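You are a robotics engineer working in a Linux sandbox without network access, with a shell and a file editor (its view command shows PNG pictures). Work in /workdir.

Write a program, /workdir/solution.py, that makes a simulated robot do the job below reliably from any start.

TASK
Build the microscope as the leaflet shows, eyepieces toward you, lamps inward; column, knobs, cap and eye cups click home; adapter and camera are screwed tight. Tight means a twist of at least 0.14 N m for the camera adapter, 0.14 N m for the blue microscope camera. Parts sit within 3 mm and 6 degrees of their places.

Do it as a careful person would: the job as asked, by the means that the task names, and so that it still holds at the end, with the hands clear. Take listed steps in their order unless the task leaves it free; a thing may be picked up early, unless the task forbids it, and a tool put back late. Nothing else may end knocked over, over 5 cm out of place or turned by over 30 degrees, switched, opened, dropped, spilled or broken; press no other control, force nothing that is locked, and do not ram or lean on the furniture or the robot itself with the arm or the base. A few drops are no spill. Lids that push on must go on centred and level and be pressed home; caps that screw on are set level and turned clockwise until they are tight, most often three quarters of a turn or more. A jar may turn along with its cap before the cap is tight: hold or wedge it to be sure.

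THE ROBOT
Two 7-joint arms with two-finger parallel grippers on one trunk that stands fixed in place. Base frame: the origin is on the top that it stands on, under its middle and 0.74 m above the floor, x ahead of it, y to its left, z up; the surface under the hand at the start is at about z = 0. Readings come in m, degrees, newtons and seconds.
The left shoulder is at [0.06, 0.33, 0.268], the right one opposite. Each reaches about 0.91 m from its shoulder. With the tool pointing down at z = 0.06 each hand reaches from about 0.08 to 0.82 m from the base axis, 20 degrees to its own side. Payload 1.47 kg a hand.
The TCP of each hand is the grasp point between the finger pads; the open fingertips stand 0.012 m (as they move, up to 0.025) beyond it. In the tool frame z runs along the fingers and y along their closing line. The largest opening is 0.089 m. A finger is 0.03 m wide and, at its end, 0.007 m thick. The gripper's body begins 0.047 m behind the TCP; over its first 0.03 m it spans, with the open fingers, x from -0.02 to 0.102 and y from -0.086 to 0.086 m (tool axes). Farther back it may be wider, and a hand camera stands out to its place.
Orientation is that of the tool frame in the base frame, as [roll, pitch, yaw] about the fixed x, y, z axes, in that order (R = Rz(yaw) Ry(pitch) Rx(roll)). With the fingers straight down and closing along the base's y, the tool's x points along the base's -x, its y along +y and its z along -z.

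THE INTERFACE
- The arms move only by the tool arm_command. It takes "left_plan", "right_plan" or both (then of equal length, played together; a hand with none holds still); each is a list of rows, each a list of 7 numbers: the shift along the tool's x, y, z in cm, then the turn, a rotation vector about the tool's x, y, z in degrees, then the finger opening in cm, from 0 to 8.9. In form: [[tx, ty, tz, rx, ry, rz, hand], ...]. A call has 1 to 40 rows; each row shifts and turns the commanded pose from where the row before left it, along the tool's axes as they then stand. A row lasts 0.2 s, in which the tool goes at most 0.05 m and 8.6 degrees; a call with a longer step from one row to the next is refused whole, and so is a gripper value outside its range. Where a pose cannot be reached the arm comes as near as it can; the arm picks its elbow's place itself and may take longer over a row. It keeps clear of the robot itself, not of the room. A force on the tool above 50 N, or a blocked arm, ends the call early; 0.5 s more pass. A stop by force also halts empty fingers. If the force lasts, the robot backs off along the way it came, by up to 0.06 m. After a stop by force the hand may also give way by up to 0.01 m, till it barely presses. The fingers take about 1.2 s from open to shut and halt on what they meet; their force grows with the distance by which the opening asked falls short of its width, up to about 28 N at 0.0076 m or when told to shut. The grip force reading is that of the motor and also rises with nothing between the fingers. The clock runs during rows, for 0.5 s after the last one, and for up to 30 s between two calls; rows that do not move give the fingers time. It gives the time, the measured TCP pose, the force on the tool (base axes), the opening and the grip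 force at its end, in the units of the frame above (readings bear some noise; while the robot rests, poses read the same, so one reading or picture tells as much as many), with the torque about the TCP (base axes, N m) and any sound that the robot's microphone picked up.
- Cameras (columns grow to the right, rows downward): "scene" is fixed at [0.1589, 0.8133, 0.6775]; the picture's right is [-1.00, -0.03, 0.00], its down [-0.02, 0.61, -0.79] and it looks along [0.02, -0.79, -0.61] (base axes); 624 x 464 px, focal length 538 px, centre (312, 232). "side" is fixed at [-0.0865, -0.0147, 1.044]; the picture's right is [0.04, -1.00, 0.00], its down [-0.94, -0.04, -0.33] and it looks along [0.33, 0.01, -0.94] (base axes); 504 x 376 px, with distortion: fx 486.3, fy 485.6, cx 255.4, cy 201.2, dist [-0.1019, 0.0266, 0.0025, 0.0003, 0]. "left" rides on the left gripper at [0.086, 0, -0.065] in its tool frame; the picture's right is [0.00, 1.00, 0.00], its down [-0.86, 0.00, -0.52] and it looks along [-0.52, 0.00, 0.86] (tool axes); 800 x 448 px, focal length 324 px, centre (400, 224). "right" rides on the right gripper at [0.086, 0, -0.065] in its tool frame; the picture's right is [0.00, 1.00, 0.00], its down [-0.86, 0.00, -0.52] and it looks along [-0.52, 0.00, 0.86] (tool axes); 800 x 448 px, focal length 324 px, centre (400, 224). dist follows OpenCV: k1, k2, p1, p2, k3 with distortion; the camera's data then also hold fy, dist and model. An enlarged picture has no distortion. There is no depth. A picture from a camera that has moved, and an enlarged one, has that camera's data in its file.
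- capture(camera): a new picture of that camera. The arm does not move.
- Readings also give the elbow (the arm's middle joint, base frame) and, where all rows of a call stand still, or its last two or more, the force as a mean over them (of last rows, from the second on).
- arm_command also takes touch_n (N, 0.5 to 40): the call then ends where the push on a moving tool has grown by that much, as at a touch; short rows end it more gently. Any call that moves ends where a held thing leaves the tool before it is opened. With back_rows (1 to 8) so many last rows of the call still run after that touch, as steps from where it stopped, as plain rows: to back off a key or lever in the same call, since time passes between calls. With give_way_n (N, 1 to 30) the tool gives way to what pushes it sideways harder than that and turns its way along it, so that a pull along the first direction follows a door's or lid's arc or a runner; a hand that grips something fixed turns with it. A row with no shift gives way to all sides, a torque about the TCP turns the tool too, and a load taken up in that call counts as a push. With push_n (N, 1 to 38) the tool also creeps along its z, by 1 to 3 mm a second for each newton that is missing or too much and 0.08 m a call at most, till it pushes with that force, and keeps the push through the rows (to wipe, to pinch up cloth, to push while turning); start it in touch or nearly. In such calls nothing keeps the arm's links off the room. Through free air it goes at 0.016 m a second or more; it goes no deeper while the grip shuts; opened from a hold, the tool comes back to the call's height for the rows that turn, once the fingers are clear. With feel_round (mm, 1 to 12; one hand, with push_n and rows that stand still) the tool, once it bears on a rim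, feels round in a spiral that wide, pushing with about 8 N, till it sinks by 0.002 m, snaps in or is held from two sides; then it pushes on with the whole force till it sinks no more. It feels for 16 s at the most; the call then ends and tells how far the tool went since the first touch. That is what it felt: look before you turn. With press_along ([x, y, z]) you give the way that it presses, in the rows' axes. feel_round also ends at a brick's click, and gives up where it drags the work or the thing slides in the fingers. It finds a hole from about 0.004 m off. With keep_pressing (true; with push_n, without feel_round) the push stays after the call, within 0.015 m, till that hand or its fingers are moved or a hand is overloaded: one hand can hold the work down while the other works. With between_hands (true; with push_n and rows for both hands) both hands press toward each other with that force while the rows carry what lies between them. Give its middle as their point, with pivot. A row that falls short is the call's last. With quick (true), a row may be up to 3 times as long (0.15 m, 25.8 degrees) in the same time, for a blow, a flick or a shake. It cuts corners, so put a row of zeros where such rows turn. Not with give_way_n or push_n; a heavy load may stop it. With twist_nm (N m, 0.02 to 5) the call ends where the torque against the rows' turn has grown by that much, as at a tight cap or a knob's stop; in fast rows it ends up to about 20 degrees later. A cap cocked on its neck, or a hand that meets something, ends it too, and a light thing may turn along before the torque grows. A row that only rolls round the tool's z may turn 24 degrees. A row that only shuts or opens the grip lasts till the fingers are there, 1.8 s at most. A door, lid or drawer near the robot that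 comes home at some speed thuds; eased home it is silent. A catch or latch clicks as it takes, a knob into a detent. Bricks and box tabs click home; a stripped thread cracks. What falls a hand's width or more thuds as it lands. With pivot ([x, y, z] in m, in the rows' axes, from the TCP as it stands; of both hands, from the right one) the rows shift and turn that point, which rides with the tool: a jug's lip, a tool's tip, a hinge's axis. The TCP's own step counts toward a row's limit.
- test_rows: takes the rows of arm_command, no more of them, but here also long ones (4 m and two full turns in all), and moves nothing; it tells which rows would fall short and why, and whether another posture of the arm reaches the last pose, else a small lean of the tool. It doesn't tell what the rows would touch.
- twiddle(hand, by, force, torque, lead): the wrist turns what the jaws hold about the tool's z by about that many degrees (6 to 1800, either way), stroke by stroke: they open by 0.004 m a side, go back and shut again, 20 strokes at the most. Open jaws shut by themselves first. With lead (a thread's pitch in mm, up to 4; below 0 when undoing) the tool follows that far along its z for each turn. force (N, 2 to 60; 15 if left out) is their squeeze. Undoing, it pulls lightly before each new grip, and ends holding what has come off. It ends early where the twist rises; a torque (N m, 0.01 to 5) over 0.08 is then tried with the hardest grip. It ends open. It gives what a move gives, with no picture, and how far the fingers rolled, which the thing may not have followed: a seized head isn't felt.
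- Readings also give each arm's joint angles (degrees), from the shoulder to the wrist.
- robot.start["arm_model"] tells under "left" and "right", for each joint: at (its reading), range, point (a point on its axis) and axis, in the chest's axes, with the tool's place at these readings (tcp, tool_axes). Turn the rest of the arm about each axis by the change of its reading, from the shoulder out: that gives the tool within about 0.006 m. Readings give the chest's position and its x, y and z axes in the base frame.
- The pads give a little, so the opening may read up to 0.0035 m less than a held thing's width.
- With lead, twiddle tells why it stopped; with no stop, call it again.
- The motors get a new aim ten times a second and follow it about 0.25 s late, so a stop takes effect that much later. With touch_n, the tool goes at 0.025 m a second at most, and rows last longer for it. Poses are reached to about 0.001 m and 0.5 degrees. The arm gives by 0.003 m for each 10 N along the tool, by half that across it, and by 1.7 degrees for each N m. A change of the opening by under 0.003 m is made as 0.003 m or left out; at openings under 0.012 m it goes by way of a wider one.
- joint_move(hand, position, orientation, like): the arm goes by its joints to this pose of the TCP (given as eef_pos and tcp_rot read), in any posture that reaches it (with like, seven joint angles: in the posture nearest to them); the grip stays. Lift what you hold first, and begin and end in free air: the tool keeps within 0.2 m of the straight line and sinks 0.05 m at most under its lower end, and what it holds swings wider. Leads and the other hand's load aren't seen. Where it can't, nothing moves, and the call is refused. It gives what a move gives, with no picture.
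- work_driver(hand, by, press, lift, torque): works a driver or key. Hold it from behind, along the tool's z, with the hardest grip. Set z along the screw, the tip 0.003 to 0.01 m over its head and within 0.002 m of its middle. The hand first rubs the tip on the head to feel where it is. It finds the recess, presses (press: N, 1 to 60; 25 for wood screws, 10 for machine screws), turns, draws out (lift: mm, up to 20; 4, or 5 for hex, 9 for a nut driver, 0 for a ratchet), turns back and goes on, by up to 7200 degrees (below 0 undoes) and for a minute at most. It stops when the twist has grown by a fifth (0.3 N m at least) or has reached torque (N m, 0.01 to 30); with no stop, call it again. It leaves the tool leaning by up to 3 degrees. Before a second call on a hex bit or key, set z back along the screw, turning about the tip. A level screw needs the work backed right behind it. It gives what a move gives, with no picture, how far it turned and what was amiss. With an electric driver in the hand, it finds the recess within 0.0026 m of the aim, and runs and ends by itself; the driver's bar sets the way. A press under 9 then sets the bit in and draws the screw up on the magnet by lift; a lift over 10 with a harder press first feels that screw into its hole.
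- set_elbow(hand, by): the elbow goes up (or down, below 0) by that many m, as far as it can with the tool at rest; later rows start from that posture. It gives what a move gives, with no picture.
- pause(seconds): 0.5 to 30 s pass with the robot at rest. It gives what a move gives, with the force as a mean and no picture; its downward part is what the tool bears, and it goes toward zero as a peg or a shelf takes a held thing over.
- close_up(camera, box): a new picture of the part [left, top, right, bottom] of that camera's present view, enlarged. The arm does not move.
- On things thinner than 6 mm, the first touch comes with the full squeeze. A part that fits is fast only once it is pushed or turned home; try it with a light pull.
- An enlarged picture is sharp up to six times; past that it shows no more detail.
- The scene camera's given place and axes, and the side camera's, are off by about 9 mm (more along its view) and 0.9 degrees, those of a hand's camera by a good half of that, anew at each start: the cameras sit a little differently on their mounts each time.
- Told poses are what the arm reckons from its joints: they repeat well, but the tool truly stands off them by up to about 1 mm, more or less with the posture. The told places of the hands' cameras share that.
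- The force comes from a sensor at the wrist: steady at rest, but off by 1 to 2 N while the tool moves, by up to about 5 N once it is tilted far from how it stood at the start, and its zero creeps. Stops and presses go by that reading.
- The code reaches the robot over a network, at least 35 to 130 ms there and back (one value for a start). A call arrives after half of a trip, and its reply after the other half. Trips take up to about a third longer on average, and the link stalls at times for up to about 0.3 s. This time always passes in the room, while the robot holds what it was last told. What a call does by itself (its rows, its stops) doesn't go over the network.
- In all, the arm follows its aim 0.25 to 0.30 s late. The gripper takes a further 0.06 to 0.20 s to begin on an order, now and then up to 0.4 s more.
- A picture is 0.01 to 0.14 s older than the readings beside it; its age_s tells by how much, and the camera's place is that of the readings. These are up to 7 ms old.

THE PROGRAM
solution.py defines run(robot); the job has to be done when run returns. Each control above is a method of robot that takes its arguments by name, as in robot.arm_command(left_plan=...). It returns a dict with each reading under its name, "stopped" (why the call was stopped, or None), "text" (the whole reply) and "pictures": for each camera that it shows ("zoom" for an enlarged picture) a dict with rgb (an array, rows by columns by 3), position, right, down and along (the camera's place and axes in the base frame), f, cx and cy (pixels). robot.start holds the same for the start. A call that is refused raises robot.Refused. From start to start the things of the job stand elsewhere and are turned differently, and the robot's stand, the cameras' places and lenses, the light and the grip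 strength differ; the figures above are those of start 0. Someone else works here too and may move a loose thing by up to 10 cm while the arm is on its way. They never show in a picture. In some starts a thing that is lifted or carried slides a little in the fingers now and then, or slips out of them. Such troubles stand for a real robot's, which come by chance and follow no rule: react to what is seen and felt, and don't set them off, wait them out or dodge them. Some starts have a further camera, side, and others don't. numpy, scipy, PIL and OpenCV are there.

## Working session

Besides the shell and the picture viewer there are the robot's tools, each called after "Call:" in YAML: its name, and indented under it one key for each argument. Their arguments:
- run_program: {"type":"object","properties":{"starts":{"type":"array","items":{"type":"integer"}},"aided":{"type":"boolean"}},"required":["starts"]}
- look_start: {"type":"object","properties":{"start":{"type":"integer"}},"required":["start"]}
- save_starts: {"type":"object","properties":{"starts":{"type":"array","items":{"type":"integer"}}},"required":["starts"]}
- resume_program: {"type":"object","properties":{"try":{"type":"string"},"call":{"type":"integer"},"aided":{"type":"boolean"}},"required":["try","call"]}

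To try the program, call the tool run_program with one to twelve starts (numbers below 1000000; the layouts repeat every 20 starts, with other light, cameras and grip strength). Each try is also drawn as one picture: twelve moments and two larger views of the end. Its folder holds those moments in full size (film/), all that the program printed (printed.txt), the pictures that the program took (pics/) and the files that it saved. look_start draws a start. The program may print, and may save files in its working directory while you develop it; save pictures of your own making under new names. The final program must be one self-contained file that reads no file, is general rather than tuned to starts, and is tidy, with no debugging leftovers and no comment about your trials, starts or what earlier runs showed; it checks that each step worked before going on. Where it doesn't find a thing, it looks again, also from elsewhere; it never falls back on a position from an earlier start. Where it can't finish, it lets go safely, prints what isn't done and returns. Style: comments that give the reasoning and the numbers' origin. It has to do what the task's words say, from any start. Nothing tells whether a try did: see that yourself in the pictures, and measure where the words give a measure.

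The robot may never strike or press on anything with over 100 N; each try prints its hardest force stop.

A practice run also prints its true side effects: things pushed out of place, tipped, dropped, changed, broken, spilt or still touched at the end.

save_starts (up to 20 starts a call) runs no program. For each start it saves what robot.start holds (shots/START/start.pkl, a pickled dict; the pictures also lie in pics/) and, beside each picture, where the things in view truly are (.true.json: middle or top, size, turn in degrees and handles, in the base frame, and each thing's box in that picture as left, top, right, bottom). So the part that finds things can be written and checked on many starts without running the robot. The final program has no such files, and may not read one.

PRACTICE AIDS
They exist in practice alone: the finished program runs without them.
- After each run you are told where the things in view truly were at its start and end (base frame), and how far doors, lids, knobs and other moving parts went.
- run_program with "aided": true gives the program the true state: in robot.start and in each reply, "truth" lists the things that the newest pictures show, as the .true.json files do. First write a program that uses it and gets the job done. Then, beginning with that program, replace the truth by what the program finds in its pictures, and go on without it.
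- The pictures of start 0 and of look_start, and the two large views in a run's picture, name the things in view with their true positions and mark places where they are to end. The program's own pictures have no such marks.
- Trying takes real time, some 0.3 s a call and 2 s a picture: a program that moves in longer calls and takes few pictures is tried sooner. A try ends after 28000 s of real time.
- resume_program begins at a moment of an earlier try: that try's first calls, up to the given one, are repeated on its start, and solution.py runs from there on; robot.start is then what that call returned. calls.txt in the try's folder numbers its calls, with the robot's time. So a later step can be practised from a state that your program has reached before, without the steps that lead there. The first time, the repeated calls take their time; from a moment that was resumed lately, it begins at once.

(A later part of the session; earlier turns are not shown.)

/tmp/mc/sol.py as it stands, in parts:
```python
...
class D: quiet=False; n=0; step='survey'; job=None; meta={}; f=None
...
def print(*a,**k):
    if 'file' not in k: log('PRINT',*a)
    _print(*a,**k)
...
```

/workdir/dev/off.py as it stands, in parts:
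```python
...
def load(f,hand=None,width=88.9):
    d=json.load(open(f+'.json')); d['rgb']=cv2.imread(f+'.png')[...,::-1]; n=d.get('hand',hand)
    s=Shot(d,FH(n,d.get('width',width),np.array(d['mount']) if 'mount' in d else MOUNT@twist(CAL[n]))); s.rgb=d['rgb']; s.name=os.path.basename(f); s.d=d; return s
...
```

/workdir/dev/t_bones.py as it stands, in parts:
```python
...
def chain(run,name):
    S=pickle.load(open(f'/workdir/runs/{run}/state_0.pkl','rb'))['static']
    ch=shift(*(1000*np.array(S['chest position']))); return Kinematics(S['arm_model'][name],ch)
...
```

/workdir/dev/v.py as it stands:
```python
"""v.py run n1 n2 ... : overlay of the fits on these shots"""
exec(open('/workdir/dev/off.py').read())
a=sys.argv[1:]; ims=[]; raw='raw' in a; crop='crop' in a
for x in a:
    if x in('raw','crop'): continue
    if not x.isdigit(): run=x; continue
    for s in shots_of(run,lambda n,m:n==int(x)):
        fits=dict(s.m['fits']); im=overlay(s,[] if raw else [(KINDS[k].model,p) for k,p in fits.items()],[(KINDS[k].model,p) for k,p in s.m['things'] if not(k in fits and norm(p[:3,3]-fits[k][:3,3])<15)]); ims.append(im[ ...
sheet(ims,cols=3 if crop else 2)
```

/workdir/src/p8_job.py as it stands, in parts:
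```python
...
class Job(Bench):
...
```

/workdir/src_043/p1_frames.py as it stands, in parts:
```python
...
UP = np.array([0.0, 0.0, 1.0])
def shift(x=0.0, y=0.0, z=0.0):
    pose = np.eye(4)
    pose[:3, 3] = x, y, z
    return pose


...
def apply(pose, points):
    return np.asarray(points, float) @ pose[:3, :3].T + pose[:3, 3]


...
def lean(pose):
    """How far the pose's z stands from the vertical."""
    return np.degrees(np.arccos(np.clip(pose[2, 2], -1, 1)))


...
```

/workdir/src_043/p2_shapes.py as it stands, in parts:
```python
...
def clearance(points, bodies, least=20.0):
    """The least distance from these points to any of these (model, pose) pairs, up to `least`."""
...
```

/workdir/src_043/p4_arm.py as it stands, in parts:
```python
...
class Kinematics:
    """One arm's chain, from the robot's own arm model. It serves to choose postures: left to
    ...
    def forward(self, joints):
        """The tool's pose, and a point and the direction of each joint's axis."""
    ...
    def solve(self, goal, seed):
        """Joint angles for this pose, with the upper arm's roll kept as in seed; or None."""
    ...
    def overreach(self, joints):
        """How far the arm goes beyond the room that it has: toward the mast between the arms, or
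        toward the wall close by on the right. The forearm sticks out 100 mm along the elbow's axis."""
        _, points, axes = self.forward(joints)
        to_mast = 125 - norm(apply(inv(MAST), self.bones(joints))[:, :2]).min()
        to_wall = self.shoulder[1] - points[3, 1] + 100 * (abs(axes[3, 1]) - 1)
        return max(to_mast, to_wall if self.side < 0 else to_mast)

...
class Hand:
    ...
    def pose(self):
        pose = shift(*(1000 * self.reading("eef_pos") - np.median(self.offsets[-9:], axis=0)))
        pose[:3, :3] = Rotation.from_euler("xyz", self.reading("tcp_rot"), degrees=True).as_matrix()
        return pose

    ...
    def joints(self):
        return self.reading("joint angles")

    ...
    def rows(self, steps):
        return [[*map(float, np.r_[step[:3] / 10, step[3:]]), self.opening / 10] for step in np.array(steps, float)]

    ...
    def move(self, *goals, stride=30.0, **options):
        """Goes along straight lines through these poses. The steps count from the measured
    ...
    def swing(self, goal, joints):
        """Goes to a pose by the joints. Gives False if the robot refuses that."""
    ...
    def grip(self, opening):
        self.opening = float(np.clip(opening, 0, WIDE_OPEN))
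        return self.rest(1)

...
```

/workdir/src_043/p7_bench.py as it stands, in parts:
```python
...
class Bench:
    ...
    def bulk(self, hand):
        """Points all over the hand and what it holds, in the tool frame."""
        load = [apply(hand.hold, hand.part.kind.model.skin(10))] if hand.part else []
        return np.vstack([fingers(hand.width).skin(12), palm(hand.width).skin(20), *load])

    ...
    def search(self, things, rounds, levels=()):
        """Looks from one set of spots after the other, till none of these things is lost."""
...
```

```bash
cd /workdir; grep -n "stop\|OOR\|leant\|short\|PRINT\|CHOSE" runs/043_start3/log.txt | cut -c1-330 | head -60; echo; grep -n "stop\|OOR\|leant\|short\|PRINT\|CHOSE" runs/043_start5/log.txt | cut -c1-300 | head -60
```

```text
44:44 CHOSE right lean 0/0 w 20 yaw 89 to 89 0.1s
64:64 CHOSE right lean 0/0 w 0 yaw 90 to 90 0.5s
73:72 CHOSE right lean 24/24 w 0 yaw -0 to -0 2.9s
81:79 CHOSE right lean 24/24 w 0 yaw -30 to -30 0.9s
85:82 PRINT The left lamp: it isn't where it was seen.
92:90 CHOSE right lean 24/24 w 0 yaw -150 to -150 0.2s
100:97 CHOSE right lean 24/24 w 0 yaw 30 to 30 0.2s
108:104 CHOSE right lean 10/10 w 12 yaw 103 to 103 2.8s
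109:104 CHOSE right lean 10/10 w 12 yaw 103 to 103 2.5s
121:115    r 5  t316 p [336.1 -94.2 108.3] y103 F [-2.  -1.3  2.9] M [-0.04, 0.0, -0.02] w12.0    ['stopped in row 5 (right hand): the force on the tool passed its limit at 55 N (the readings are from after the stop); the commande']
122:115 PRINT The left lamp: the right hand fell 34 mm short.
136:130 CHOSE right lean 10/10 w 12 yaw 104 to 104 2.5s
137:130 CHOSE right lean 10/10 w 12 yaw 104 to 104 2.0s
144:135 PRINT The left lamp: the hand met something on its way down.
156:148 CHOSE right lean 10/10 w 12 yaw -76 to -76 2.5s
157:148 CHOSE right lean 10/10 w 12 yaw -76 to -76 2.5s
171:161    r 5  t434 p [336.3 -99.4 112.3] y-77 F [-1.  -0.5  2. ] M [-0.01, -0.01, 0.0] w12.0    ['stopped in row 5 (right hand): the force on the tool passed its limit at 55 N (the readings are from after the stop); the commande']
172:161 PRINT The left lamp: the right hand fell 38 mm short.
187:176 CHOSE right lean 10/10 w 12 yaw -77 to -77 2.2s
188:176 CHOSE right lean 10/10 w 12 yaw -77 to -77 1.8s
201:188    r 5  t490 p [335.6 -96.1 110.7] y-77 F [-1.1 -0.1  2.9] M [0.02, 0.01, -0.01] w12.0    ['stopped in row 5 (right hand): the force on the tool passed its limit at 56 N (the readings are from after the stop); the commande']
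202:188 PRINT The left lamp: the right hand fell 36 mm short.
222:212 CHOSE left lean 12/12 w 12 yaw -76 to -76 1.7s
223:212 CHOSE left lean 12/12 w 12 yaw -76 to -76 1.5s
237:225    l 6  t562 p [ 332.3 -115.   113.4] y-76 F [-0.6  0.   2.3] M [0.13, -0.04, 0.0] w12.0    ['stopped in row 5 (left hand): the force on the tool passed its limit at 50 N (the readings are from after the stop); the commanded']
238:225 PRINT The left lamp: the left hand fell 38 mm short.
251:239 PRINT spot lamp the left lamp couldn't be fitted in 6 tries
252:239 PRINT RESULT spot lamp False calls 183
254:239 CHOSE left lean 0/0 w 20 yaw 90 to 90 0.1s
275:260 PRINT The left lamp: there's no room to get at it.
300:295 PRINT The left lamp: there's no room to get at it.
324:329 PRINT The left lamp: there's no room to get at it.
357:374 PRINT The left lamp: there's no room to get at it.
362:380 PRINT The left lamp: there's no room to get at it.
385:413 PRINT The left lamp: there's no room to get at it.
386:413 PRINT spot lamp the left lamp couldn't be fitted in 6 tries
387:413 PRINT RESULT spot lamp False calls 163
390:415 PRINT []

44:44 CHOSE left lean 24/24 w 13 yaw -0 to -0 4.6s
63:63 CHOSE left lean 24/24 w 0 yaw -0 to -0 2.5s
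72:71 CHOSE left lean 32/32 w 13 yaw -145 to -100 8.7s
73:71 CHOSE left lean 58/30 w 13 yaw -105 to -80 0.6s
74:71 CHOSE left lean 32/32 w 13 yaw -145 to 80 0.1s
78:74 PRINT The right clip: it isn't where it was seen.
85:82 CHOSE left lean 24/24 w 0 yaw 0 to 0 2.2s
94:90 CHOSE left lean 24/24 w 0 yaw 30 to 30 2.4s
98:93 PRINT The right clip: it isn't where it was seen.
106:102 CHOSE left lean 24/24 w 0 yaw 60 to 60 1.5s
114:109 CHOSE left lean 31/31 w 13 yaw 30 to 75 2.4s
115:109 CHOSE left lean 59/30 w 13 yaw -94 to -125 0.4s
116:109 CHOSE left lean 31/31 w 13 yaw -150 to 75 0.1s
124:115 PRINT The right clip: the hand met something on its way down.
138:130 CHOSE right lean 14/14 w 13 yaw 34 to 79 1.0s
139:130 CHOSE left lean 58/30 w 13 yaw -96 to -125 0.4s
140:130 CHOSE left lean 58/30 w 13 yaw -51 to -5 0.3s
141:130 CHOSE right lean 58/30 w 13 yaw 39 to 25 0.7s
142:130 CHOSE right lean 14/14 w 13 yaw 34 to 79 0.3s
147:135    r 8  t355 p [237.5 350.4 192.2] y34 F [ 0.   0.  -0.1] M [-0.02, 0.0, -0.01] w21.3    ['right OOR: row 3 (row 3: the arm would meet the other arm; short by 0.009 m and 0.0 degrees)']
148:136    r 5  t356 p [237.4 350.2 191.8] y34 F [0.1 0.3 0.2] M [-0.05, 0.03, -0.02] w21.3    ['right OOR: row 1 (row 1: the arm would meet the other arm; short by 0.03 m and 0.0 degrees)']
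149:136 PRINT The right clip: the right hand fell 89 mm short.
150:136 CHOSE left lean 24/24 w 0 yaw 150 to 150 2.2s
161:146 CHOSE left lean 24/24 w 0 yaw 60 to 60 1.2s
166:150 PRINT The right clip: it isn't where it was seen.
173:158 CHOSE left lean 31/31 w 13 yaw 35 to 125 3.9s
174:158 CHOSE left lean 59/30 w 13 yaw -107 to -125 0.4s
175:158 CHOSE left lean 59/30 w 13 yaw -62 to -5 0.4s
176:158 CHOSE left lean 31/31 w 13 yaw -145 to 125 0.1s
184:164 PRINT The right clip: the hand met something on its way down.
186:165 PRINT stage clip the right clip couldn't be fitted in 6 tries
187:165 PRINT RESULT stage clip False calls 110
189:165 CHOSE right lean 0/0 w 20 yaw 91 to 91 0.1s
210:186 PRINT The left lamp: there's no room to get at it.
216:193 PRINT The left lamp: there's no room to get at it.
222:200 CHOSE left lean 0/0 w 0 yaw 60 to 60 0.6s
229:206 PRINT The left lamp: it isn't where it was seen.
250:230 CHOSE left lean 12/12 w 12 yaw -172 to -82 0.9s
251:230 CHOSE left lean 12/12 w 12 yaw -172 to -82 0.5s
259:237 PRINT The left lamp: it isn't where it was seen.
269:248 CHOSE left lean 0/0 w 0 yaw 60 to 60 1.8s
277:255 PRINT The left lamp: it isn't where it was seen.
306:294 PRINT The left lamp: there's no room to get at it.
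307:294 PRINT spot lamp the left lamp couldn't be fitted in 6 tries
308:294 PRINT RESULT spot lamp False calls 116
312:297 PRINT []
```

```bash
cd /workdir; awk '$1>=100 && $1<=122' runs/043_start3/log.txt | cut -c1-300; python3 dev/v.py raw 043_start3 107 109 >/dev/null 2>&1; ls runs/043_start3/pics | sed -n '30,50p'
```

```text
100 SEE spot lamp [100] True met [0.82, 0.22, 0.82, 0.82, 0.81, 0.8] moved [-0.4 -0.6  1.2  0.5 -0.2 -0.2] at [ 306.7 -290.2   16.8   94.4   10.9   10.5]
101    r 14 {'touch_n': 6} t276 p [ 304.8 -297.9   62. ] y30 F [-0.1 -0.3 -0.4] M [0.04, -0.01, 0.0] w0.0    
102    r 16 {'touch_n': 3} t279 p [ 304.8 -297.9   50.5] y30 F [ 0.  -0.7  0.2] M [0.1, 0.01, -0.04] w0.0    ['TOUCH']
103    r 7 {'push_n': 5.0} t281 p [ 293.8 -304.6   50.4] y30 F [1.1 0.5 4.4] M [0.11, -0.06, -0.02] w0.0 q [ -5  -7  18 157  -6  52 -14]  
104    r 5  t283 p [ 289.8 -306.2  117.6] y30 F [-0.1 -0.8 -0.5] M [0.1, 0.01, -0.04] w0.0    
104 CHOSE right lean 10/10 w 12 yaw 103 to 103 2.8s
104 CHOSE right lean 10/10 w 12 yaw 103 to 103 2.5s
105    r 1  t298 p [ 289.8 -306.1  117.5] y30 F [-0.3 -0.9 -0.5] M [0.13, -0.02, -0.04] w19.9    
106    r swing  t301 p [ 296.4 -303.3  106.4] y104 F [-0.1 -0.4 -0.1] M [0.08, 0.0, 0.01] w19.9 q [ -1 -41  18 173   2  46 -92]  
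107 SEE spot lamp [107] True met [0.83, 0.56, 0.26, 0.81, 0.57, 0.83] moved [ 0.8  0.5  0.2  0.9 -1.2  1.2] at [ 294.5 -297.2   17.    95.1   10.9   12.5]
108    r 18 {'touch_n': 6} t305 p [ 295.  -303.7   36. ] y104 F [-0.2 -0.6 -0.3] M [0.1, -0.02, 0.03] w19.9    
109 SEE spot lamp [109] True met [0.79, 0.39, 0.4, 0.74, 0.81, 0.8] moved [-0.1 -0.6 -0.5 -0.4  0.1  0.2] at [ 294.4 -297.8   16.5   94.7   11.2   12.5]
109 SEE spot lamp [107, 109] True met [0.82, 0.26, 0.36, 0.8, 0.82, 0.82] moved [-0.1  0.6  0.5  0.3 -0.1 -0.1] at [ 294.4 -297.2   17.    95.    11.    12.6]
110    r 1  t308 p [ 295.2 -303.7   36.1] y104 F [ 0.  -0.5 -0.1] M [0.1, 0.0, 0.02] w12.0    
111    r 4 {'touch_n': 25} t309 p [ 295.  -303.6   43.6] y104 F [-0.1 -0.4 -0.5] M [0.08, 0.0, 0.02] w12.0    
112    r 5  t312 p [ 294.4 -303.5  124.2] y104 F [-0.2 -0.9 -0.9] M [0.14, -0.02, 0.02] w12.0    
113    r swing  t313 p [ 414.4 -207.2  199.4] y106 F [ 0.2 -0.2  0. ] M [0.06, 0.04, 0.0] w12.0 q [ 11 -16  11 139  -4  58 -82]  
114    r swing  t314 p [ 333.4 -112.2  159.2] y104 F [ 0.  -0.7 -0.4] M [0.14, 0.02, 0.01] w12.0 q [ 42 -14   1 143 -10  56 -54]  
115    r 5  t316 p [336.1 -94.2 108.3] y103 F [-2.  -1.3  2.9] M [-0.04, 0.0, -0.02] w12.0    ['stopped in row 5 (right hand): the force on the tool passed its limit at 55 N (the readings are from after the stop); the commande']
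115 PRINT The left lamp: the right hand fell 34 mm short.
116    r 3  t317 p [336.2 -94.1 108.3] y103 F [-1.8 -0.9  3.2] M [-0.03, -0.03, -0.02] w12.0    
117    r 5  t319 p [336.6 -94.5 188. ] y103 F [ 0.  -0.7 -0.8] M [0.12, 0.02, 0.02] w12.0    
118    r swing  t321 p [ 416.7 -199.1  228.6] y105 F [-0.1 -0.7 -0.4] M [0.12, 0.0, 0.02] w12.0 q [ 12 -18  11 135  -5  62 -80]  
119    r swing  t322 p [ 295.7 -303.2  116.5] y104 F [ 0.  -0.8 -1.1] M [0.13, 0.02, 0.02] w12.0 q [ -1 -45  18 173   5  48 -95]  
120    r 4  t324 p [ 295.  -304.1   75.7] y104 F [-0.1 -0.7 -1. ] M [0.13, 0.0, 0.02] w12.0    
121 HOLD 121 [0.16, 0.24, 0.17, 0.18, 0.19, 0.23, 0.0, 0.36, 0.24, 0.21, 0.11, 0.0, 0.34, 0.53, 0.46, 0.23, 0.22, 0.36] moved [  5.8  -0.7  -5.7  -2.7 -11.2   0.8]
122    r 11 {'touch_n': 6} t328 p [ 298.2 -308.5   41.3] y105 F [ 0.  -0.8 -0.9] M [0.14, 0.0, 0.0] w12.0    
122    in  off [ 1.1 11.  -1.2]
033_zoom.png
034_zoom.json
034_zoom.png
038_zoom.json
038_zoom.png
039_zoom.json
039_zoom.png
044_zoom.json
044_zoom.png
045_zoom.json
045_zoom.png
049_zoom.json
049_zoom.png
050_zoom.json
050_zoom.png
053_zoom.json
053_zoom.png
054_zoom.json
054_zoom.png
060_zoom.json
060_zoom.png
```

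```bash
cd /workdir; cat dev/mk.sh; cat dev/mc.py | head -40; cat dev/b.py; ls dev
```

```text
for s in "$@"; do (python3 /workdir/dev/mock.py $s > /tmp/mk$s.txt 2>&1; grep -v "^[0-9]* *[lr] [0-9s]" /tmp/mock$s/log.txt | grep -v " out \| in  off\|CREEP\|FIT None" | cut -c1-200 | awk '/=====/{printf "| %s %s: ",$4,$5; next}/CHOSE/{printf "%s L%s y%s>%s %s ",$3,$5,$9,$11,$12;next}{print}' >> /tmp/mk$s.txt) & done; wait; for s in "$@"; do cat /tmp/mk$s.txt; echo; done
"""mc.py seed n [step...] : does the planner find a way to use a dropped part?  seed 'real' = poses seen in 042"""
import sys,os,pickle,time,glob
src=open('/workdir/dev/mock.py').read()
ARGS=sys.argv[1:]; sys.argv=[0,'0']
exec(src[:src.index('run(rob)')].replace('/workdir/solution.py','/tmp/mc/sol.py'))
log=lambda *a:None
Job.choose=_choose
rng=np.random.default_rng(0 if ARGS[0]=='real' else int(ARGS[0]))
def stable(kind):
    skin=kind.model.skin(3); c=kind.model.middle.copy()
    if kind is CLIP: c=np.array([-1.,0,15])
    if kind is KNOB: c=np.array([8.,0,0])
    if kind is ARM: c=np.array([-40.,0,26])
    if kind is HEAD: c=np.array([-3.,0,48])
    d=rng.normal(size=3)+np.array([0,0,-.5]); d/=norm(d)
    h=lambda d:((skin-c)@d).max()
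    for s in [.1]*150+[.02]*150:
        e=d+s*rng.normal(size=3); e/=norm(e)
        if h(e)<h(d): d=e
    T=np.eye(4); T[:3,:3]=Rotation.align_vectors([[0,0,-1]],[d])[0].as_matrix()
    if kind in(PLATE,SPACER,COLUMN) and T[2,2]<-.5: T=T@turn(x=180)
    if kind.repeat==0 or kind is KNOB: T=min((T@(turn(x=a) if kind is KNOB else turn(z=a)) for a in range(360)),key=lambda T:abs(T[2,1]))
    T=turn(z=rng.uniform(0,360))@T@shift(*-c); return shift(z=-apply(T,skin)[:,2].min())@T
def scene(i,P=None,lay=None):
    global st
    st=int(rng.choice([0,1,3,8])) if lay is None else lay; D.job=J=Job(rob); J.sweep=lambda *a:[]; J.calibrate=lambda *a:0; J.survey()
    for seat in STEPS[:i+1]:
        part=[t for t in J.things if t.kind is seat.kind and t.parent is None][0]
        if seat is STEPS[i]: break
        part.pose=J.seated(seat); part.seat=seat; part.parent=J.built[seat.on]; J.built[seat.name]=part
    a,b=apply(part.laid,part.kind.model.middle)[:2],J.home(seat)[:2,3]; skin=part.kind.model.skin(5); part.pose=None; on=False
    if P is None:
        while 1:
            xy=a+rng.choice([0,0,rng.uniform(0,.9)])*(b-a)+rng.normal(size=2)*30; on=170<xy[0]<400 and 5<xy[1]<175
            P=shift(*xy,24.2 if on else 4)@stable(part.kind)
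            if clearance(apply(P,skin),J.bodies())>0.1: break
        if rng.random()<.4 and not on:
            w=turn(z=rng.uniform(0,360))[:3,0]
            for _ in range(40):
                if clearance(apply(shift(*w)@P,skin),J.bodies())<.3: break
"""build the dev solution: b.py [orbit] [until=N] [resume=runs/xxx/state_3.pkl]"""
import sys,glob,base64,pickle,py_compile,os
o=dict(a.split('=') if '=' in a else (a,1) for a in sys.argv[1:])
s=''.join(open(f).read() for f in sorted(glob.glob('/workdir/src/p*.py')))
r=base64.b64encode(open(o['resume'],'rb').read()).decode() if 'resume' in o else None
if r: S=pickle.load(open(o['resume'],'rb')); print('resume call',S['n'],'clock',S['clock']); print([l for l in open(os.path.dirname(o['resume'])+'/calls.txt') if l.startswith('%d '%S['n'])])
s+=open('/workdir/dev/w.py').read()+f"\nRESUME={r!r}\nORBIT={'orbit' in o}\nUNTIL={o.get('until',99)}\n"
if 'extra' in o: s+=open(o['extra']).read()
open('/workdir/solution.py','w').write(s); py_compile.compile('/workdir/solution.py',doraise=True); os.system('date')
a.txt
b.py
b.sh
b.txt
d1.py
d2.py
d3.py
d4.py
dims.py
drop.py
e1.py
e2.py
e3.py
e4.py
e5.py
ev.py
ins.py
k10.py
k11.py
k12.py
k13.py
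k14.py
k15.py
k16.py
k17.py
k2.py
k3.py
k4.py
k5.py
k6.py
k7.py
k8.py
k9.py
kin.py
lg.sh
lib0.py
m1.py
m2.py
m3.py
m4.py
m5.py
m6.py
m7.py
m8.py
mc.py
meas.py
mk.sh
mock.py
mont.py
off.py
s.py
t.py
t1.py
t2.py
t3.py
t4.py
t5.py
t6.py
t7.py
t8.py
t_bones.py
t_cal.py
t_cal2.py
t_cal3.py
t_cal4.py
t_cal5.py
t_cap.py
t_find.py
t_head.py
t_hold.py
t_lamp.py
t_sock.py
t_stat.py
t_sw.py
v.py
w.py
x0.py
x1.py
x2.py
x3.py
x4.py
x5.py
x6.py
x7.py
x8.py
x9.py
```

```bash
cd /workdir; cat > dev/t_w.py <<'E'
import pickle,glob,sys
exec(''.join(open(f).read() for f in sorted(glob.glob('/workdir/src/p*.py'))))
np.set_printoptions(suppress=True,linewidth=200,precision=0)
S=pickle.load(open('runs/043_start4/state_0.pkl','rb'))['static']
chest=shift(*(1000*np.array(S['chest position']))); chest[:3,:3]=np.array(S['chest axes']).T
K=Kinematics(S['arm_model']['right'],chest); L=Kinematics(S['arm_model']['left'],chest)
print(K.range.T, L.range.T, K.shoulder)
for q in ([-39,-39,20,126,18,137,-170],[-33,-38,16,126,18,135,-166],[-43,-52,20,127,18,133,5],[-60,-43,20,135,25,130,-161],[-54,-42,16,136,25,128,-157]):
    q=np.array(q,float); P=K.forward(q)[0]; print(q,P[:3,3],180-lean(P))
    for d in range(0,300,40):
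        s=K.solve(shift(z=-d)@P,q)
        print('  ',d,s,None if s is None else round(K.overreach(s)))
        if s is not None: q=s
E
python3 dev/t_w.py
```

```text
[[-175. -116. -175.   -3. -175.  -95. -175.]
 [ 175.  118.  175.  181.  175.  178.  175.]] [[-175. -116. -175.   -3. -175.  -95. -175.]
 [ 175.  118.  175.  181.  175.  178.  175.]] [  60. -330.  268.]
[ -39.  -39.   20.  126.   18.  137. -170.] [ 173. -273.  384.] 46.00651112578058
   0 [ -39.  -39.   20.  126.   18.  137. -170.] -106
   40 [ -37.  -40.   20.  133.   18.  131. -170.] -106
   80 [ -34.  -40.   20.  140.   19.  124. -170.] -108
   120 [ -32.  -39.   20.  146.   19.  117. -169.] -99
   160 [ -30.  -37.   20.  152.   20.  110. -169.] -88
   200 [ -27.  -33.   20.  157.   21.  101. -169.] -74
   240 [ -25.  -28.   20.  160.   21.   92. -169.] -58
   280 [ -24.  -20.   20.  163.   21.   82. -169.] -40
[ -33.  -38.   16.  126.   18.  135. -166.] [ 176. -275.  384.] 44.69078039421987
   0 [ -33.  -38.   16.  126.   18.  135. -166.] -96
   40 [ -31.  -39.   16.  133.   18.  129. -166.] -95
   80 [ -29.  -39.   16.  140.   18.  122. -167.] -90
   120 [ -27.  -39.   16.  146.   19.  115. -167.] -83
   160 [ -25.  -37.   16.  152.   19.  108. -167.] -74
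   200 [ -23.  -33.   16.  157.   19.  100. -167.] -62
   240 [ -22.  -28.   16.  161.   20.   91. -168.] -49
   280 [ -20.  -21.   16.  163.   20.   81. -168.] -34
[-43. -52.  20. 127.  18. 133.   5.] [ 170. -270.  384.] 30.277238189534785
   0 [-43. -52.  20. 127.  18. 133.   5.] -56
   40 [-39. -54.  20. 135.  19. 127.   6.] -58
   80 [-36. -56.  20. 143.  20. 121.   8.] -66
   120 [-32. -56.  20. 150.  21. 115.  10.] -77
   160 [-28. -56.  20. 157.  22. 108.  11.] -91
   200 [-24. -54.  20. 163.  23. 100.  13.] -106
   240 [-20. -50.  20. 168.  24.  91.  14.] -88
   280 [-17. -44.  20. 173.  26.  80.  14.] -68
[ -60.  -43.   20.  135.   25.  130. -161.] [ 202. -300.  343.] 44.9125417352015
   0 [ -60.  -43.   20.  135.   25.  130. -161.] -76
   40 [ -57.  -43.   20.  142.   25.  123. -161.] -75
   80 [ -54.  -42.   20.  148.   26.  116. -161.] -80
   120 [ -51.  -40.   20.  154.   26.  109. -161.] -91
   160 [ -49.  -36.   20.  158.   27.  100. -162.] -109
   200 [ -46.  -31.   20.  162.   28.   91. -163.] -103
   240 [ -44.  -23.   20.  165.   28.   80. -164.] -71
   280 [ -43.  -13.   20.  166.   29.   69. -165.] -33
[ -54.  -42.   16.  136.   25.  128. -157.] [ 202. -299.  341.] 45.036371722915874
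   0 [ -54.  -42.   16.  136.   25.  128. -157.] -83
   40 [ -52.  -42.   16.  143.   25.  122. -158.] -83
   80 [ -49.  -41.   16.  149.   25.  115. -158.] -89
   120 [ -47.  -39.   16.  154.   26.  107. -159.] -100
   160 [ -45.  -35.   16.  159.   26.   98. -160.] -116
   200 [ -42.  -30.   16.  163.   27.   89. -161.] -92
   240 [ -41.  -22.   16.  165.   28.   79. -163.] -62
   280 [ -39.  -12.   16.  167.   29.   68. -165.] -27
```

```bash
cd /workdir; grep -h " r swing" runs/04[01]_*/log.txt runs/03[5-9]_*/log.txt | python3 -c "
import sys,re
for l in sys.stdin:
    m=re.search(r'p \[([^\]]*)\].* q \[([^\]]*)\]',l)
    p=[float(x) for x in m[1].split()]; q=[int(x) for x in m[2].split()]
    if abs(q[6])>115 : print([round(x) for x in p],q)
" | sort | uniq | awk 'NR%4==0' | head -50; grep -h "push_n" runs/041_start2/log.txt | grep give_way | cut -c1-250 | head; grep -l leant runs/*/log.txt
```

```text
[128, 119, 415] [67, -17, 23, 110, -22, 72, 151]
[135, 118, 333] [82, -16, 4, 120, -14, 63, 118]
[137, 118, 331] [86, -13, 4, 118, -22, 67, 124]
[138, 118, 331] [86, -13, 4, 118, -22, 67, 123]
[230, 62, 280] [103, 19, -37, 88, -2, 105, 154]
[231, 65, 280] [87, 17, -18, 88, -6, 106, 159]
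[252, 28, 208] [62, -11, 0, 132, 0, 58, 152]
[254, 29, 207] [62, -11, 0, 132, 0, 58, 151]
[255, -118, 281] [61, -15, 0, 124, -15, 99, 152]
[255, 30, 208] [62, -10, 0, 132, 0, 59, 151]
[257, 91, 276] [63, -3, 2, 112, 0, 70, -146]
[270, -50, 279] [61, -2, 2, 111, -14, 100, 154]
[270, -51, 280] [60, -2, 2, 111, -14, 99, 154]
[277, -8, 280] [64, 6, 0, 101, -13, 101, 155]
[280, 57, 281] [82, 19, -18, 85, -8, 105, 153]
[281, 90, 331] [53, -1, 9, 102, 0, 79, -147]
[282, 90, 332] [59, -1, 4, 101, 0, 80, -148]
[289, 88, 249] [57, 1, 4, 112, 0, 67, 122]
[290, 90, 250] [57, 1, 4, 112, 0, 67, 122]
[291, 88, 249] [56, 1, 5, 112, 0, 67, 121]
[295, -5, 280] [58, 8, 6, 99, -14, 101, 154]
[297, 10, 332] [54, -13, 1, 114, 0, 79, -140]
[298, 9, 332] [53, -13, 2, 113, 0, 79, -140]
[308, -4, 165] [52, -7, 1, 136, 0, 51, 143]
[314, -74, 144] [45, -14, 0, 146, 0, 47, -135]
[315, -87, 143] [45, -16, -1, 148, 0, 47, -136]
[322, -77, 143] [46, -13, -2, 146, 0, 47, -136]
[330, 40, 280] [60, 20, 2, 83, -15, 105, 152]
[330, 40, 280] [61, 20, 2, 83, -15, 105, 152]
[339, -139, 279] [48, -9, 1, 119, -20, 94, 142]
[339, 308, 128] [65, 35, 0, 95, 30, 25, 131]
[340, -140, 280] [52, -9, -2, 119, -20, 94, 142]
[340, 172, 332] [59, 20, 2, 74, -1, 86, -118]
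[345, -22, 279] [56, 10, 2, 97, -17, 100, 148]
[389, -56, 128] [48, 0, -8, 135, 0, 45, 129]
[390, -259, 280] [9, -18, 19, 128, -22, 84, 122]
[400, 49, 280] [56, 30, 1, 68, -18, 108, 146]
544    r 40 {'push_n': 2, 'give_way_n': 1.5, 'twist_nm': 0.08} t1027 p [281.4  90.5 239.9] y50 F [-0.1 -0.2  1. ] M [0.08, 0.04, 0.02] w29.6 q [ 54   1   9 114   0  65  12] S[  9  -1 -13] 
545    r 30 {'push_n': 2, 'give_way_n': 1.5, 'twist_nm': 0.08} t1034 p [281.   90.6 239.7] y-70 F [-1.5 -1.3  3.2] M [0.04, 0.06, 0.04] w29.6 q [ 52   1  10 114  -1  65 133] S[  9  -1 -13] 
551    r 40 {'push_n': 2, 'give_way_n': 1.5, 'twist_nm': 0.08} t1055 p [281.4  89.9 238.9] y40 F [ 0.1 -0.9  3.2] M [0.04, 0.03, 0.02] w29.6 q [ 46   0  17 115  -1  64  23] S[  9  -1 -13] 
552    r 27 {'push_n': 2, 'give_way_n': 1.5, 'twist_nm': 0.08} t1062 p [280.9  89.4 239. ] y-68 F [ 0.3 -0.6  0.8] M [0.07, 0.02, 0.02] w29.6 q [ 45   0  18 115  -1  64 131] S[  9  -1 -13] 
557    r 40 {'push_n': 2, 'give_way_n': 1.5, 'twist_nm': 0.08} t1082 p [280.9  89.8 238.1] y42 F [ 0.  -0.9  3.1] M [0.02, 0.03, 0.02] w29.6 q [ 41   1  22 115  -1  64  22] S[  9  -1 -13] 
558    r 28 {'push_n': 2, 'give_way_n': 1.5, 'twist_nm': 0.08} t1088 p [280.9  89.2 237.7] y-70 F [ 0.1 -0.9  0.8] M [0.07, 0.02, 0.02] w29.6 q [ 41   1  22 115  -1  65 133] S[  9  -1 -13] 
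563    r 40 {'push_n': 2, 'give_way_n': 1.5, 'twist_nm': 0.08} t1103 p [280.7  89.  237.7] y40 F [-0.7 -0.4  0.9] M [0.08, -0.03, 0.02] w29.6 q [ 38   1  25 115  -1  64  23] S[  9  -1 -13] 
564    r 27 {'push_n': 2, 'give_way_n': 1.5, 'twist_nm': 0.08} t1108 p [280.5  89.4 237.4] y-41 F [ 0.3 -0.4  0.9] M [0.07, 0.05, -0.04] w29.6 q [ 38   0  25 115  -1  64 104] S[  9  -1 -13] ['stopped in row 21 (right hand): the torque grew by the amo
613    r 40 {'push_n': 2, 'give_way_n': 1.5, 'twist_nm': 0.08} t1186 p [280.5  89.4 274.2] y16 F [-1.4 -1.   3.4] M [0.03, 0.1, 0.05] w42.2 q [ 51   0  12 110   0  71  46] S[  9  -1 -13] 
614    r 22 {'push_n': 2, 'give_way_n': 1.5, 'twist_nm': 0.08} t1191 p [280.4  89.4 273.9] y-72 F [ 0.6 -0.4  1. ] M [0.09, 0.04, 0.04] w42.2 q [ 49  -1  13 110   0  70 134] S[  9  -1 -13] 
runs/027_start0/log.txt
runs/041_start13/log.txt
runs/041_start27/log.txt
runs/042_start3/log.txt
runs/043_start4/log.txt
```

```bash
cd /workdir; cat > dev/elb.py <<'E'

def run(robot):
    J=D.job=Job(robot); h=J.hands[0]; D.quiet=True
    def go(q):
        q=np.array(q,float); P=h.chain.forward(q)[0]
        if not h.swing(P,q):
            m=(q+h.joints)/2; h.swing(h.chain.forward(m)[0],m); h.swing(P,q)
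    for q in ([[-15,-20,-10,106,-10,110,j] for j in (-120,-140,-150,-158,-165,-170,0,120,140,150,158,165)]+[[-15,-30,-10,116,-10,j,0] for j in (140,160)]+[[-15,-39,-20,126,-18,137,j] for j in (100,140,150,160)]):
        go(q); a=h.joints; t=J.link.readings['clock']
        h.move(shift(z=-60)@h.pose); print(q[5:],a.round(),h.joints.round(),'%.1f'%(J.link.readings['clock']-t),h.pose[:3,3])
        h.move(shift(z=60)@h.pose)
E
python3 dev/b.py extra=dev/elb.py
```

```text
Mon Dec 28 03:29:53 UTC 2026
```

Call:
run_program:
  starts: [0]

```text
start 0: the program ran to its end; ended at 90 s after 54 calls; force stops 0; side effects: none; picture: runs/044_start0/film.png
truly, at the start (base frame, m): stage plate middle [0.199, 0.269, 0.009], turned -99.0 degrees; stage clip middle [0.203, 0.335, 0.019], turned -90.0 degrees; stage clip middle [0.203, 0.39, 0.019], turned -90.0 degrees; spot lamp middle [0.272, -0.158, 0.045], turned -90.0 degrees; spot lamp middle [0.272, -0.224, 0.045], turned -90.0 degrees; height spacer middle [0.272, 0.239, 0.025], turned -91.0 degrees; focus arm middle [0.34, 0.314, 0.026], turned -90.0 degrees; objective lens middle [0.381, -0.056, 0.03], turned -87.0 degrees; microscope head middle [0.379, -0.178, 0.056], turned -90.0 degrees; eyepiece middle [0.198, -0.148, 0.03], turned -90.0 degrees; eyepiece middle [0.198, -0.214, 0.03], turned -90.0 degrees; microscope column middle [0.37, 0.402, 0.093], turned -90.0 degrees; focus knob middle [0.19, -0.075, 0.021], turned 0.0 degrees; focus knob middle [0.256, -0.065, 0.021], turned 0.0 degrees; column cap middle [0.348, 0.223, 0.011], turned -83.0 degrees; rubber eye cup middle [0.209, -0.273, 0.013], turned -88.0 degrees
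truly, at the end (base frame, m): stage plate middle [0.199, 0.269, 0.009], turned -99.0 degrees; stage clip middle [0.203, 0.335, 0.019], turned -90.0 degrees; stage clip middle [0.203, 0.39, 0.019], turned -90.0 degrees; spot lamp middle [0.272, -0.158, 0.045], turned -90.0 degrees; spot lamp middle [0.272, -0.224, 0.045], turned -90.0 degrees; height spacer middle [0.272, 0.239, 0.025], turned -91.0 degrees; focus arm middle [0.34, 0.314, 0.026], turned -90.0 degrees; objective lens middle [0.381, -0.056, 0.03], turned -87.0 degrees; microscope head middle [0.379, -0.178, 0.056], turned -90.0 degrees; eyepiece middle [0.198, -0.148, 0.03], turned -90.0 degrees; eyepiece middle [0.198, -0.214, 0.03], turned -90.0 degrees; microscope column middle [0.37, 0.402, 0.093], turned -90.0 degrees; focus knob middle [0.19, -0.075, 0.021], turned 0.0 degrees; focus knob middle [0.256, -0.065, 0.021], turned 0.0 degrees; column cap middle [0.348, 0.223, 0.011], turned -83.0 degrees; rubber eye cup middle [0.209, -0.273, 0.013], turned -88.0 degrees
[110, -120] [ -14.  -20.  -10.  106.  -10.  110. -120.] [ -14.  -22.  -11.  118.  -10.  101. -118.] 2.5 [303.1 498.4 343.7]
[110, -140] [ -13.  -20.  -11.  106.  -10.  110. -140.] [ -13.  -22.  -12.  118.  -11.  101. -138.] 1.6 [302.9 498.7 343.7]
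[110, -150] [ -13.  -20.  -11.  106.  -10.  110. -150.] [ -13.  -22.  -12.  118.  -11.  101. -148.] 1.7 [303.3 498.5 344.4]
[110, -158] [ -13.  -20.  -12.  106.  -10.  110. -158.] [ -13.  -22.  -12.  118.  -10.  101. -156.] 1.4 [302.4 498.6 343.9]
[110, -165] [ -11.  -20.  -13.  106.  -10.  110. -164.] [ -13.  -22.  -12.  118.  -11.  101. -164.] 1.4 [303.3 499.  344.6]
[110, -170] [ -12.  -20.  -12.  106.  -11.  110. -169.] [ -12.  -23.  -13.  118.  -11.  101. -168.] 1.6 [303.  498.3 343.7]
[110, 0] [-15. -20. -10. 106. -10. 110.  -0.] [-16. -22. -10. 118. -10. 100.   1.] 1.6 [302.4 498.7 343.7]
[110, 120] [-17. -20.  -9. 106. -10. 110. 119.] [-17. -22.  -9. 118. -10. 100. 120.] 1.7 [303.2 498.4 344. ]
[110, 140] [-15. -20. -10. 106. -10. 110. 140.] [-16. -22. -10. 118. -10. 100. 141.] 1.5 [303.2 498.1 343.9]
[110, 150] [-18. -20.  -8. 106.  -9. 110. 149.] [-16. -22. -10. 118. -10. 100. 151.] 1.4 [302.8 498.6 343.8]
[110, 158] [-18. -20.  -8. 106. -10. 110. 157.] [-18. -22.  -8. 118. -10. 100. 158.] 1.5 [303.  498.5 344.5]
[110, 165] [-16. -20. -10. 106. -10. 110. 165.] [-16. -22. -10. 118. -10. 100. 166.] 1.4 [303.2 498.2 344. ]
[140, 0] [-15. -30. -10. 116. -10. 140.   0.] [-15. -32. -11. 128. -10. 131.   2.] 1.6 [141.2 421.2 362.2]
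[160, 0] [-16. -30. -10. 116. -10. 160.  -1.] [-16. -32. -10. 128.  -9. 151.   1.] 1.6 [ 79.7 387.8 418.1]
[137, 100] [-13. -40. -21. 126. -18. 137. 102.] [-14. -41. -23. 137. -19. 128. 102.] 1.5 [ 80.  454.4 323.8]
[137, 140] [-14. -39. -21. 126. -18. 137. 141.] [-15. -41. -23. 137. -19. 128. 142.] 1.5 [ 80.1 454.3 324.4]
[137, 150] [-15. -39. -20. 126. -18. 137. 150.] [-16. -41. -22. 137. -19. 128. 152.] 1.4 [ 80.4 454.6 324.5]
[137, 160] [-16. -39. -20. 126. -18. 137. 159.] [-21. -40. -18. 137. -18. 127. 158.] 1.7 [ 80.6 453.9 324.5]
```

```bash
cd /workdir; cat > dev/elb.py <<'E'

def run(robot):
    J=D.job=Job(robot); h=J.hands[0]; D.quiet=True
    def go(q):
        q=np.array(q,float); P=h.chain.forward(q)[0]
        if not h.swing(P,q):
            m=(q+h.joints)/2; h.swing(h.chain.forward(m)[0],m); h.swing(P,q)
    h.grip(44)
    for q in ([39,-39,-20,126,-18,137,168],[60,-43,-20,135,-25,130,161],[43,-52,-20,127,-18,133,-5]):
      for d in (30,120,240):
        go(q); a=h.joints; t=J.link.readings['clock']; P=h.pose
        st=np.r_[P[:3,:3].T@(-UP*30),0,0,0]
        r=robot.test_rows(left_plan=h.rows([st]*(d//30))); print(r['text'][:300])
        h.move(shift(z=-d)@h.pose); print(d,a.round(),h.joints.round(),'%.1f'%(J.link.readings['clock']-t),h.pose[:3,3],J.link.readings['left_elbow'], 'foot %.0f'%clearance(apply(h.pose,J.bulk(h)),J.fixtures[1:],200))
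        h.move(P)
E
python3 dev/b.py extra=dev/elb.py
```

```text
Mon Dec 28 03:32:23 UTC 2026
```

Call:
run_program:
  starts: [0]

```text
start 0: the program ran to its end; ended at 56 s after 37 calls; force stops 0; side effects: none; picture: runs/045_start0/film.png
truly, at the start (base frame, m): stage plate middle [0.199, 0.269, 0.009], turned -99.0 degrees; stage clip middle [0.203, 0.335, 0.019], turned -90.0 degrees; stage clip middle [0.203, 0.39, 0.019], turned -90.0 degrees; spot lamp middle [0.272, -0.158, 0.045], turned -90.0 degrees; spot lamp middle [0.272, -0.224, 0.045], turned -90.0 degrees; height spacer middle [0.272, 0.239, 0.025], turned -91.0 degrees; focus arm middle [0.34, 0.314, 0.026], turned -90.0 degrees; objective lens middle [0.381, -0.056, 0.03], turned -87.0 degrees; microscope head middle [0.379, -0.178, 0.056], turned -90.0 degrees; eyepiece middle [0.198, -0.148, 0.03], turned -90.0 degrees; eyepiece middle [0.198, -0.214, 0.03], turned -90.0 degrees; microscope column middle [0.37, 0.402, 0.093], turned -90.0 degrees; focus knob middle [0.19, -0.075, 0.021], turned 0.0 degrees; focus knob middle [0.256, -0.065, 0.021], turned 0.0 degrees; column cap middle [0.348, 0.223, 0.011], turned -83.0 degrees; rubber eye cup middle [0.209, -0.273, 0.013], turned -88.0 degrees
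truly, at the end (base frame, m): stage plate middle [0.199, 0.269, 0.009], turned -99.0 degrees; stage clip middle [0.203, 0.335, 0.019], turned -90.0 degrees; stage clip middle [0.203, 0.39, 0.019], turned -90.0 degrees; spot lamp middle [0.272, -0.158, 0.045], turned -90.0 degrees; spot lamp middle [0.272, -0.224, 0.045], turned -90.0 degrees; height spacer middle [0.272, 0.239, 0.025], turned -91.0 degrees; focus arm middle [0.34, 0.314, 0.026], turned -90.0 degrees; objective lens middle [0.381, -0.056, 0.03], turned -87.0 degrees; microscope head middle [0.379, -0.178, 0.056], turned -90.0 degrees; eyepiece middle [0.198, -0.148, 0.03], turned -90.0 degrees; eyepiece middle [0.198, -0.214, 0.03], turned -90.0 degrees; microscope column middle [0.37, 0.402, 0.093], turned -90.0 degrees; focus knob middle [0.19, -0.075, 0.021], turned 0.0 degrees; focus knob middle [0.256, -0.065, 0.021], turned 0.0 degrees; column cap middle [0.348, 0.223, 0.011], turned -83.0 degrees; rubber eye cup middle [0.209, -0.273, 0.013], turned -88.0 degrees
every row is in reach
30 [ 38. -39. -20. 126. -18. 137. 167.] [ 32. -39. -16. 132. -18. 131. 164.] 1.3 [172.6 386.4 354.2] [-0.055, 0.4189, 0.5279] foot 21
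every row is in reach
120 [ 38. -39. -19. 126. -18. 137. 167.] [ 24. -38. -14. 147. -18. 116. 163.] 2.0 [171.8 386.8 264.5] [-0.0621, 0.3988, 0.5299] foot 12
every row is in reach
240 [ 37. -39. -19. 126. -18. 137. 167.] [ 24. -28. -19. 160. -21.  92. 167.] 2.7 [171.8 387.  144.1] [-0.0159, 0.3841, 0.5512] foot 12
every row is in reach
30 [ 54. -42. -16. 135. -25. 128. 157.] [ 53. -42. -16. 140. -25. 124. 158.] 1.4 [201.2 359.5 313.2] [-0.025, 0.4659, 0.5189] foot 24
every row is in reach
120 [ 53. -42. -16. 135. -25. 128. 157.] [ 53. -40. -21. 154. -27. 109. 162.] 2.2 [201.3 359.8 223.3] [-0.0159, 0.464, 0.523] foot 16
every row is in reach
240 [ 54. -42. -16. 135. -25. 128. 157.] [ 54. -24. -30. 165. -31.  82. 167.] 2.7 [201.2 359.3 103. ] [0.0339, 0.4091, 0.554] foot 16
every row is in reach
30 [ 41. -51. -19. 127. -18. 132.  -7.] [ 40. -54. -20. 133. -19. 129.  -6.] 1.4 [169.6 389.1 354.2] [-0.087, 0.476, 0.481] foot 18
every row is in reach
120 [ 40. -51. -18. 127. -18. 132.  -8.] [ 39. -59. -24. 150. -22. 117.  -4.] 2.2 [170.1 389.2 264.6] [-0.1021, 0.4882, 0.461] foot 2
every row is in reach
240 [ 40. -52. -19. 127. -18. 132.  -7.] [ 36. -57. -35. 167. -32.  98.  -3.] 2.7 [169.7 388.9 144.6] [-0.101, 0.484, 0.4649] foot 2
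```

```bash
cd /workdir; cat >> dev/t_w.py <<'E'
print('----')
for q in ([-33,-38,16,126,18,135,-166],[-43,-52,20,127,18,133,5],[-54,-42,16,136,25,128,-157],[-45,-43,16,134,21,126,-73],[-50.4, -36.8, 40.1, 130.2, 23.2, 80.5, 159.5]):
    q=np.array(q,float); P,pts,ax=K.forward(q); print(q,P[:3,3]); print(np.c_[pts,ax*100][[1,3,4,5,6]])
E
python3 dev/t_w.py | sed -n '/----/,$p'; grep -h leant runs/041_start13/log.txt runs/041_start27/log.txt runs/042_start3/log.txt runs/027_start0/log.txt | cut -c1-330 | head -12
```

```text
----
[ -33.  -38.   16.  126.   18.  135. -166.] [ 176. -275.  384.]
[[  60. -330.  268.   54.   84.    0.]
 [ -50. -241.  530.   34.   92.  -17.]
 [ 275. -346.  612.   94.  -34.    2.]
 [ 275. -346.  612.   34.   93.   14.]
 [ 269. -325.  491.  -62.   33.  -71.]]
[-43. -52.  20. 127.  18. 133.   5.] [ 170. -270.  384.]
[[  60. -330.  268.   68.   73.    0.]
 [ -74. -180.  487.   49.   83.  -27.]
 [ 219. -304.  636.   87.  -44.   22.]
 [ 219. -304.  636.   44.   90.    3.]
 [ 236. -308.  514.  -44.   25.  -86.]]
[ -54.  -42.   16.  136.   25.  128. -157.] [ 202. -299.  341.]
[[  60. -330.  268.   81.   59.    0.]
 [ -21. -193.  520.   66.   73.  -18.]
 [ 243. -420.  565.   73.  -68.   -9.]
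 [ 243. -420.  565.   68.   69.   25.]
 [ 256. -390.  446.  -37.   61.  -71.]]
[-45. -43.  16. 134.  21. 126. -73.] [ 198. -296.  343.]
[[  60. -330.  268.   71.   71.    0.]
 [ -45. -205.  517.   54.   82.  -19.]
 [ 251. -383.  580.   83.  -55.   -4.]
 [ 251. -383.  580.   55.   82.   18.]
 [ 263. -365.  459.  -43.   46.  -77.]]
[-50. -37.  40. 130.  23.  80. 160.] [ 404. -318.  293.]
[[  60. -330.  268.   77.   64.    0.]
 [  -5. -198.  527.   26.   88.  -39.]
 [ 333. -292.  540.   92.  -34.  -17.]
 [ 333. -292.  540.   35.   94.    0.]
 [ 404. -318.  443.   -0.    0. -100.]]
699    r swing  t1417 p [250.6 -91.7 211.9] y4 F [ 0.1  0.8 -0.6] M [-0.12, 0.01, 0.01] w33.3 q [ 44 -29   4 146   6  67  42]  ['the right forearm leant on something, up to 29 N', 'stopped (right hand): the arm was blocked; the commanded pose is now the measured one', 'LIKE [ 86. -16.   0. 116. -12.  80.  90.]']
882    r swing  t1825 p [247.  -96.6 207.4] y4 F [1.4 0.  0.1] M [0.03, 0.23, 0.0] w33.3 q [ 43 -30   6 147   6  67  41]  ['the right forearm leant on something, up to 32 N', 'stopped (right hand): the arm was blocked; the commanded pose is now the measured one', 'LIKE [ 86. -17.   0. 117. -12.  80.  90.]']
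885    r swing  t1829 p [244.1 -87.1 214.4] y4 F [1.1 0.  0.5] M [0.04, 0.18, -0.01] w33.3 q [ 46 -30   5 146   6  67  43]  ['the right forearm leant on something, up to 17 N', 'stopped (right hand): the arm was blocked; the commanded pose is now the measured one', 'LIKE [ 86. -17.   0. 117. -12.  79.  89.]']
888    r swing  t1833 p [ 208.6 -279.5   73.9] y0 F [1.5 0.  0.1] M [0.02, 0.22, -0.01] w33.3 q [ -5 -28  20 169  15  63   0]  ['the right forearm leant on something, up to 9 N']
75    r 5  t198 p [184.3 -73.1 104.4] y90 F [-0.2 -0.3 -0.6] M [0.06, -0.02, -0.01] w33.2    ['the right forearm leant on something, up to 19 N']
76    r 1  t200 p [184.2 -73.3 104.1] y90 F [-0.2 -0.3 -0.3] M [0.06, -0.01, -0.01] w47.3    ['the right forearm leant on something, up to 20 N']
77    r 3  t201 p [184.2 -73.3 104.1] y90 F [-0.3 -0.2 -0.3] M [0.04, -0.03, -0.01] w47.3    ['the right forearm leant on something, up to 20 N']
78    r 1  t202 p [185.  -72.9 105.2] y90 F [-0.1 -0.5 -0.4] M [0.09, -0.01, -0.02] w88.4    ['the right forearm leant on something, up to 25 N']
524    r swing  t1152 p [ 274.6 -161.4  203.3] y-0 F [-0.3  0.2  0.6] M [0.0, -0.05, 0.03] w33.3 q [ 31 -33   6 150   4  70  35] ['the right forearm leant on something, up to 76 N', 'hardest press of base, trunk or arm so far: 56 N', 'stops so far: 1', 'stopped (right hand): the arm was blocked (forearm on something outside); th
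526    r 4  t1156 p [ 272.5 -160.2  218.7] y0 F [-0.5 -0.1 -0.2] M [0.02, -0.07, 0.02] w33.3   ['the right forearm leant on something, up to 58 N', 'hardest press of base, trunk or arm so far: 58 N', 'stops so far: 2', 'stopped in row 3 (right hand): the arm was blocked (forearm on something outside); the commanded pose is now t
540    r swing  t1189 p [ 277.6 -167.6  191.3] y22 F [-0.3  0.  -0.2] M [0.02, -0.06, 0.03] w33.3 q [ 28 -32  10 151   2  68  12] ['the right forearm leant on something, up to 68 N', 'hardest press of base, trunk or arm so far: 58 N', 'stops so far: 3', 'stopped (right hand): the arm was blocked (forearm on something outside); t
562    r swing  t1230 p [ 287.1 -223.5  141.4] y-25 F [-0.6 -0.6 -0.3] M [0.1, -0.07, 0.0] w33.6 q [ 18 -30   2 159   9  61  39] ['the right forearm leant on something, up to 74 N', 'hardest press of base, trunk or arm so far: 58 N', 'stops so far: 4', 'stopped (right hand): the arm was blocked (forearm on something outside); th
```

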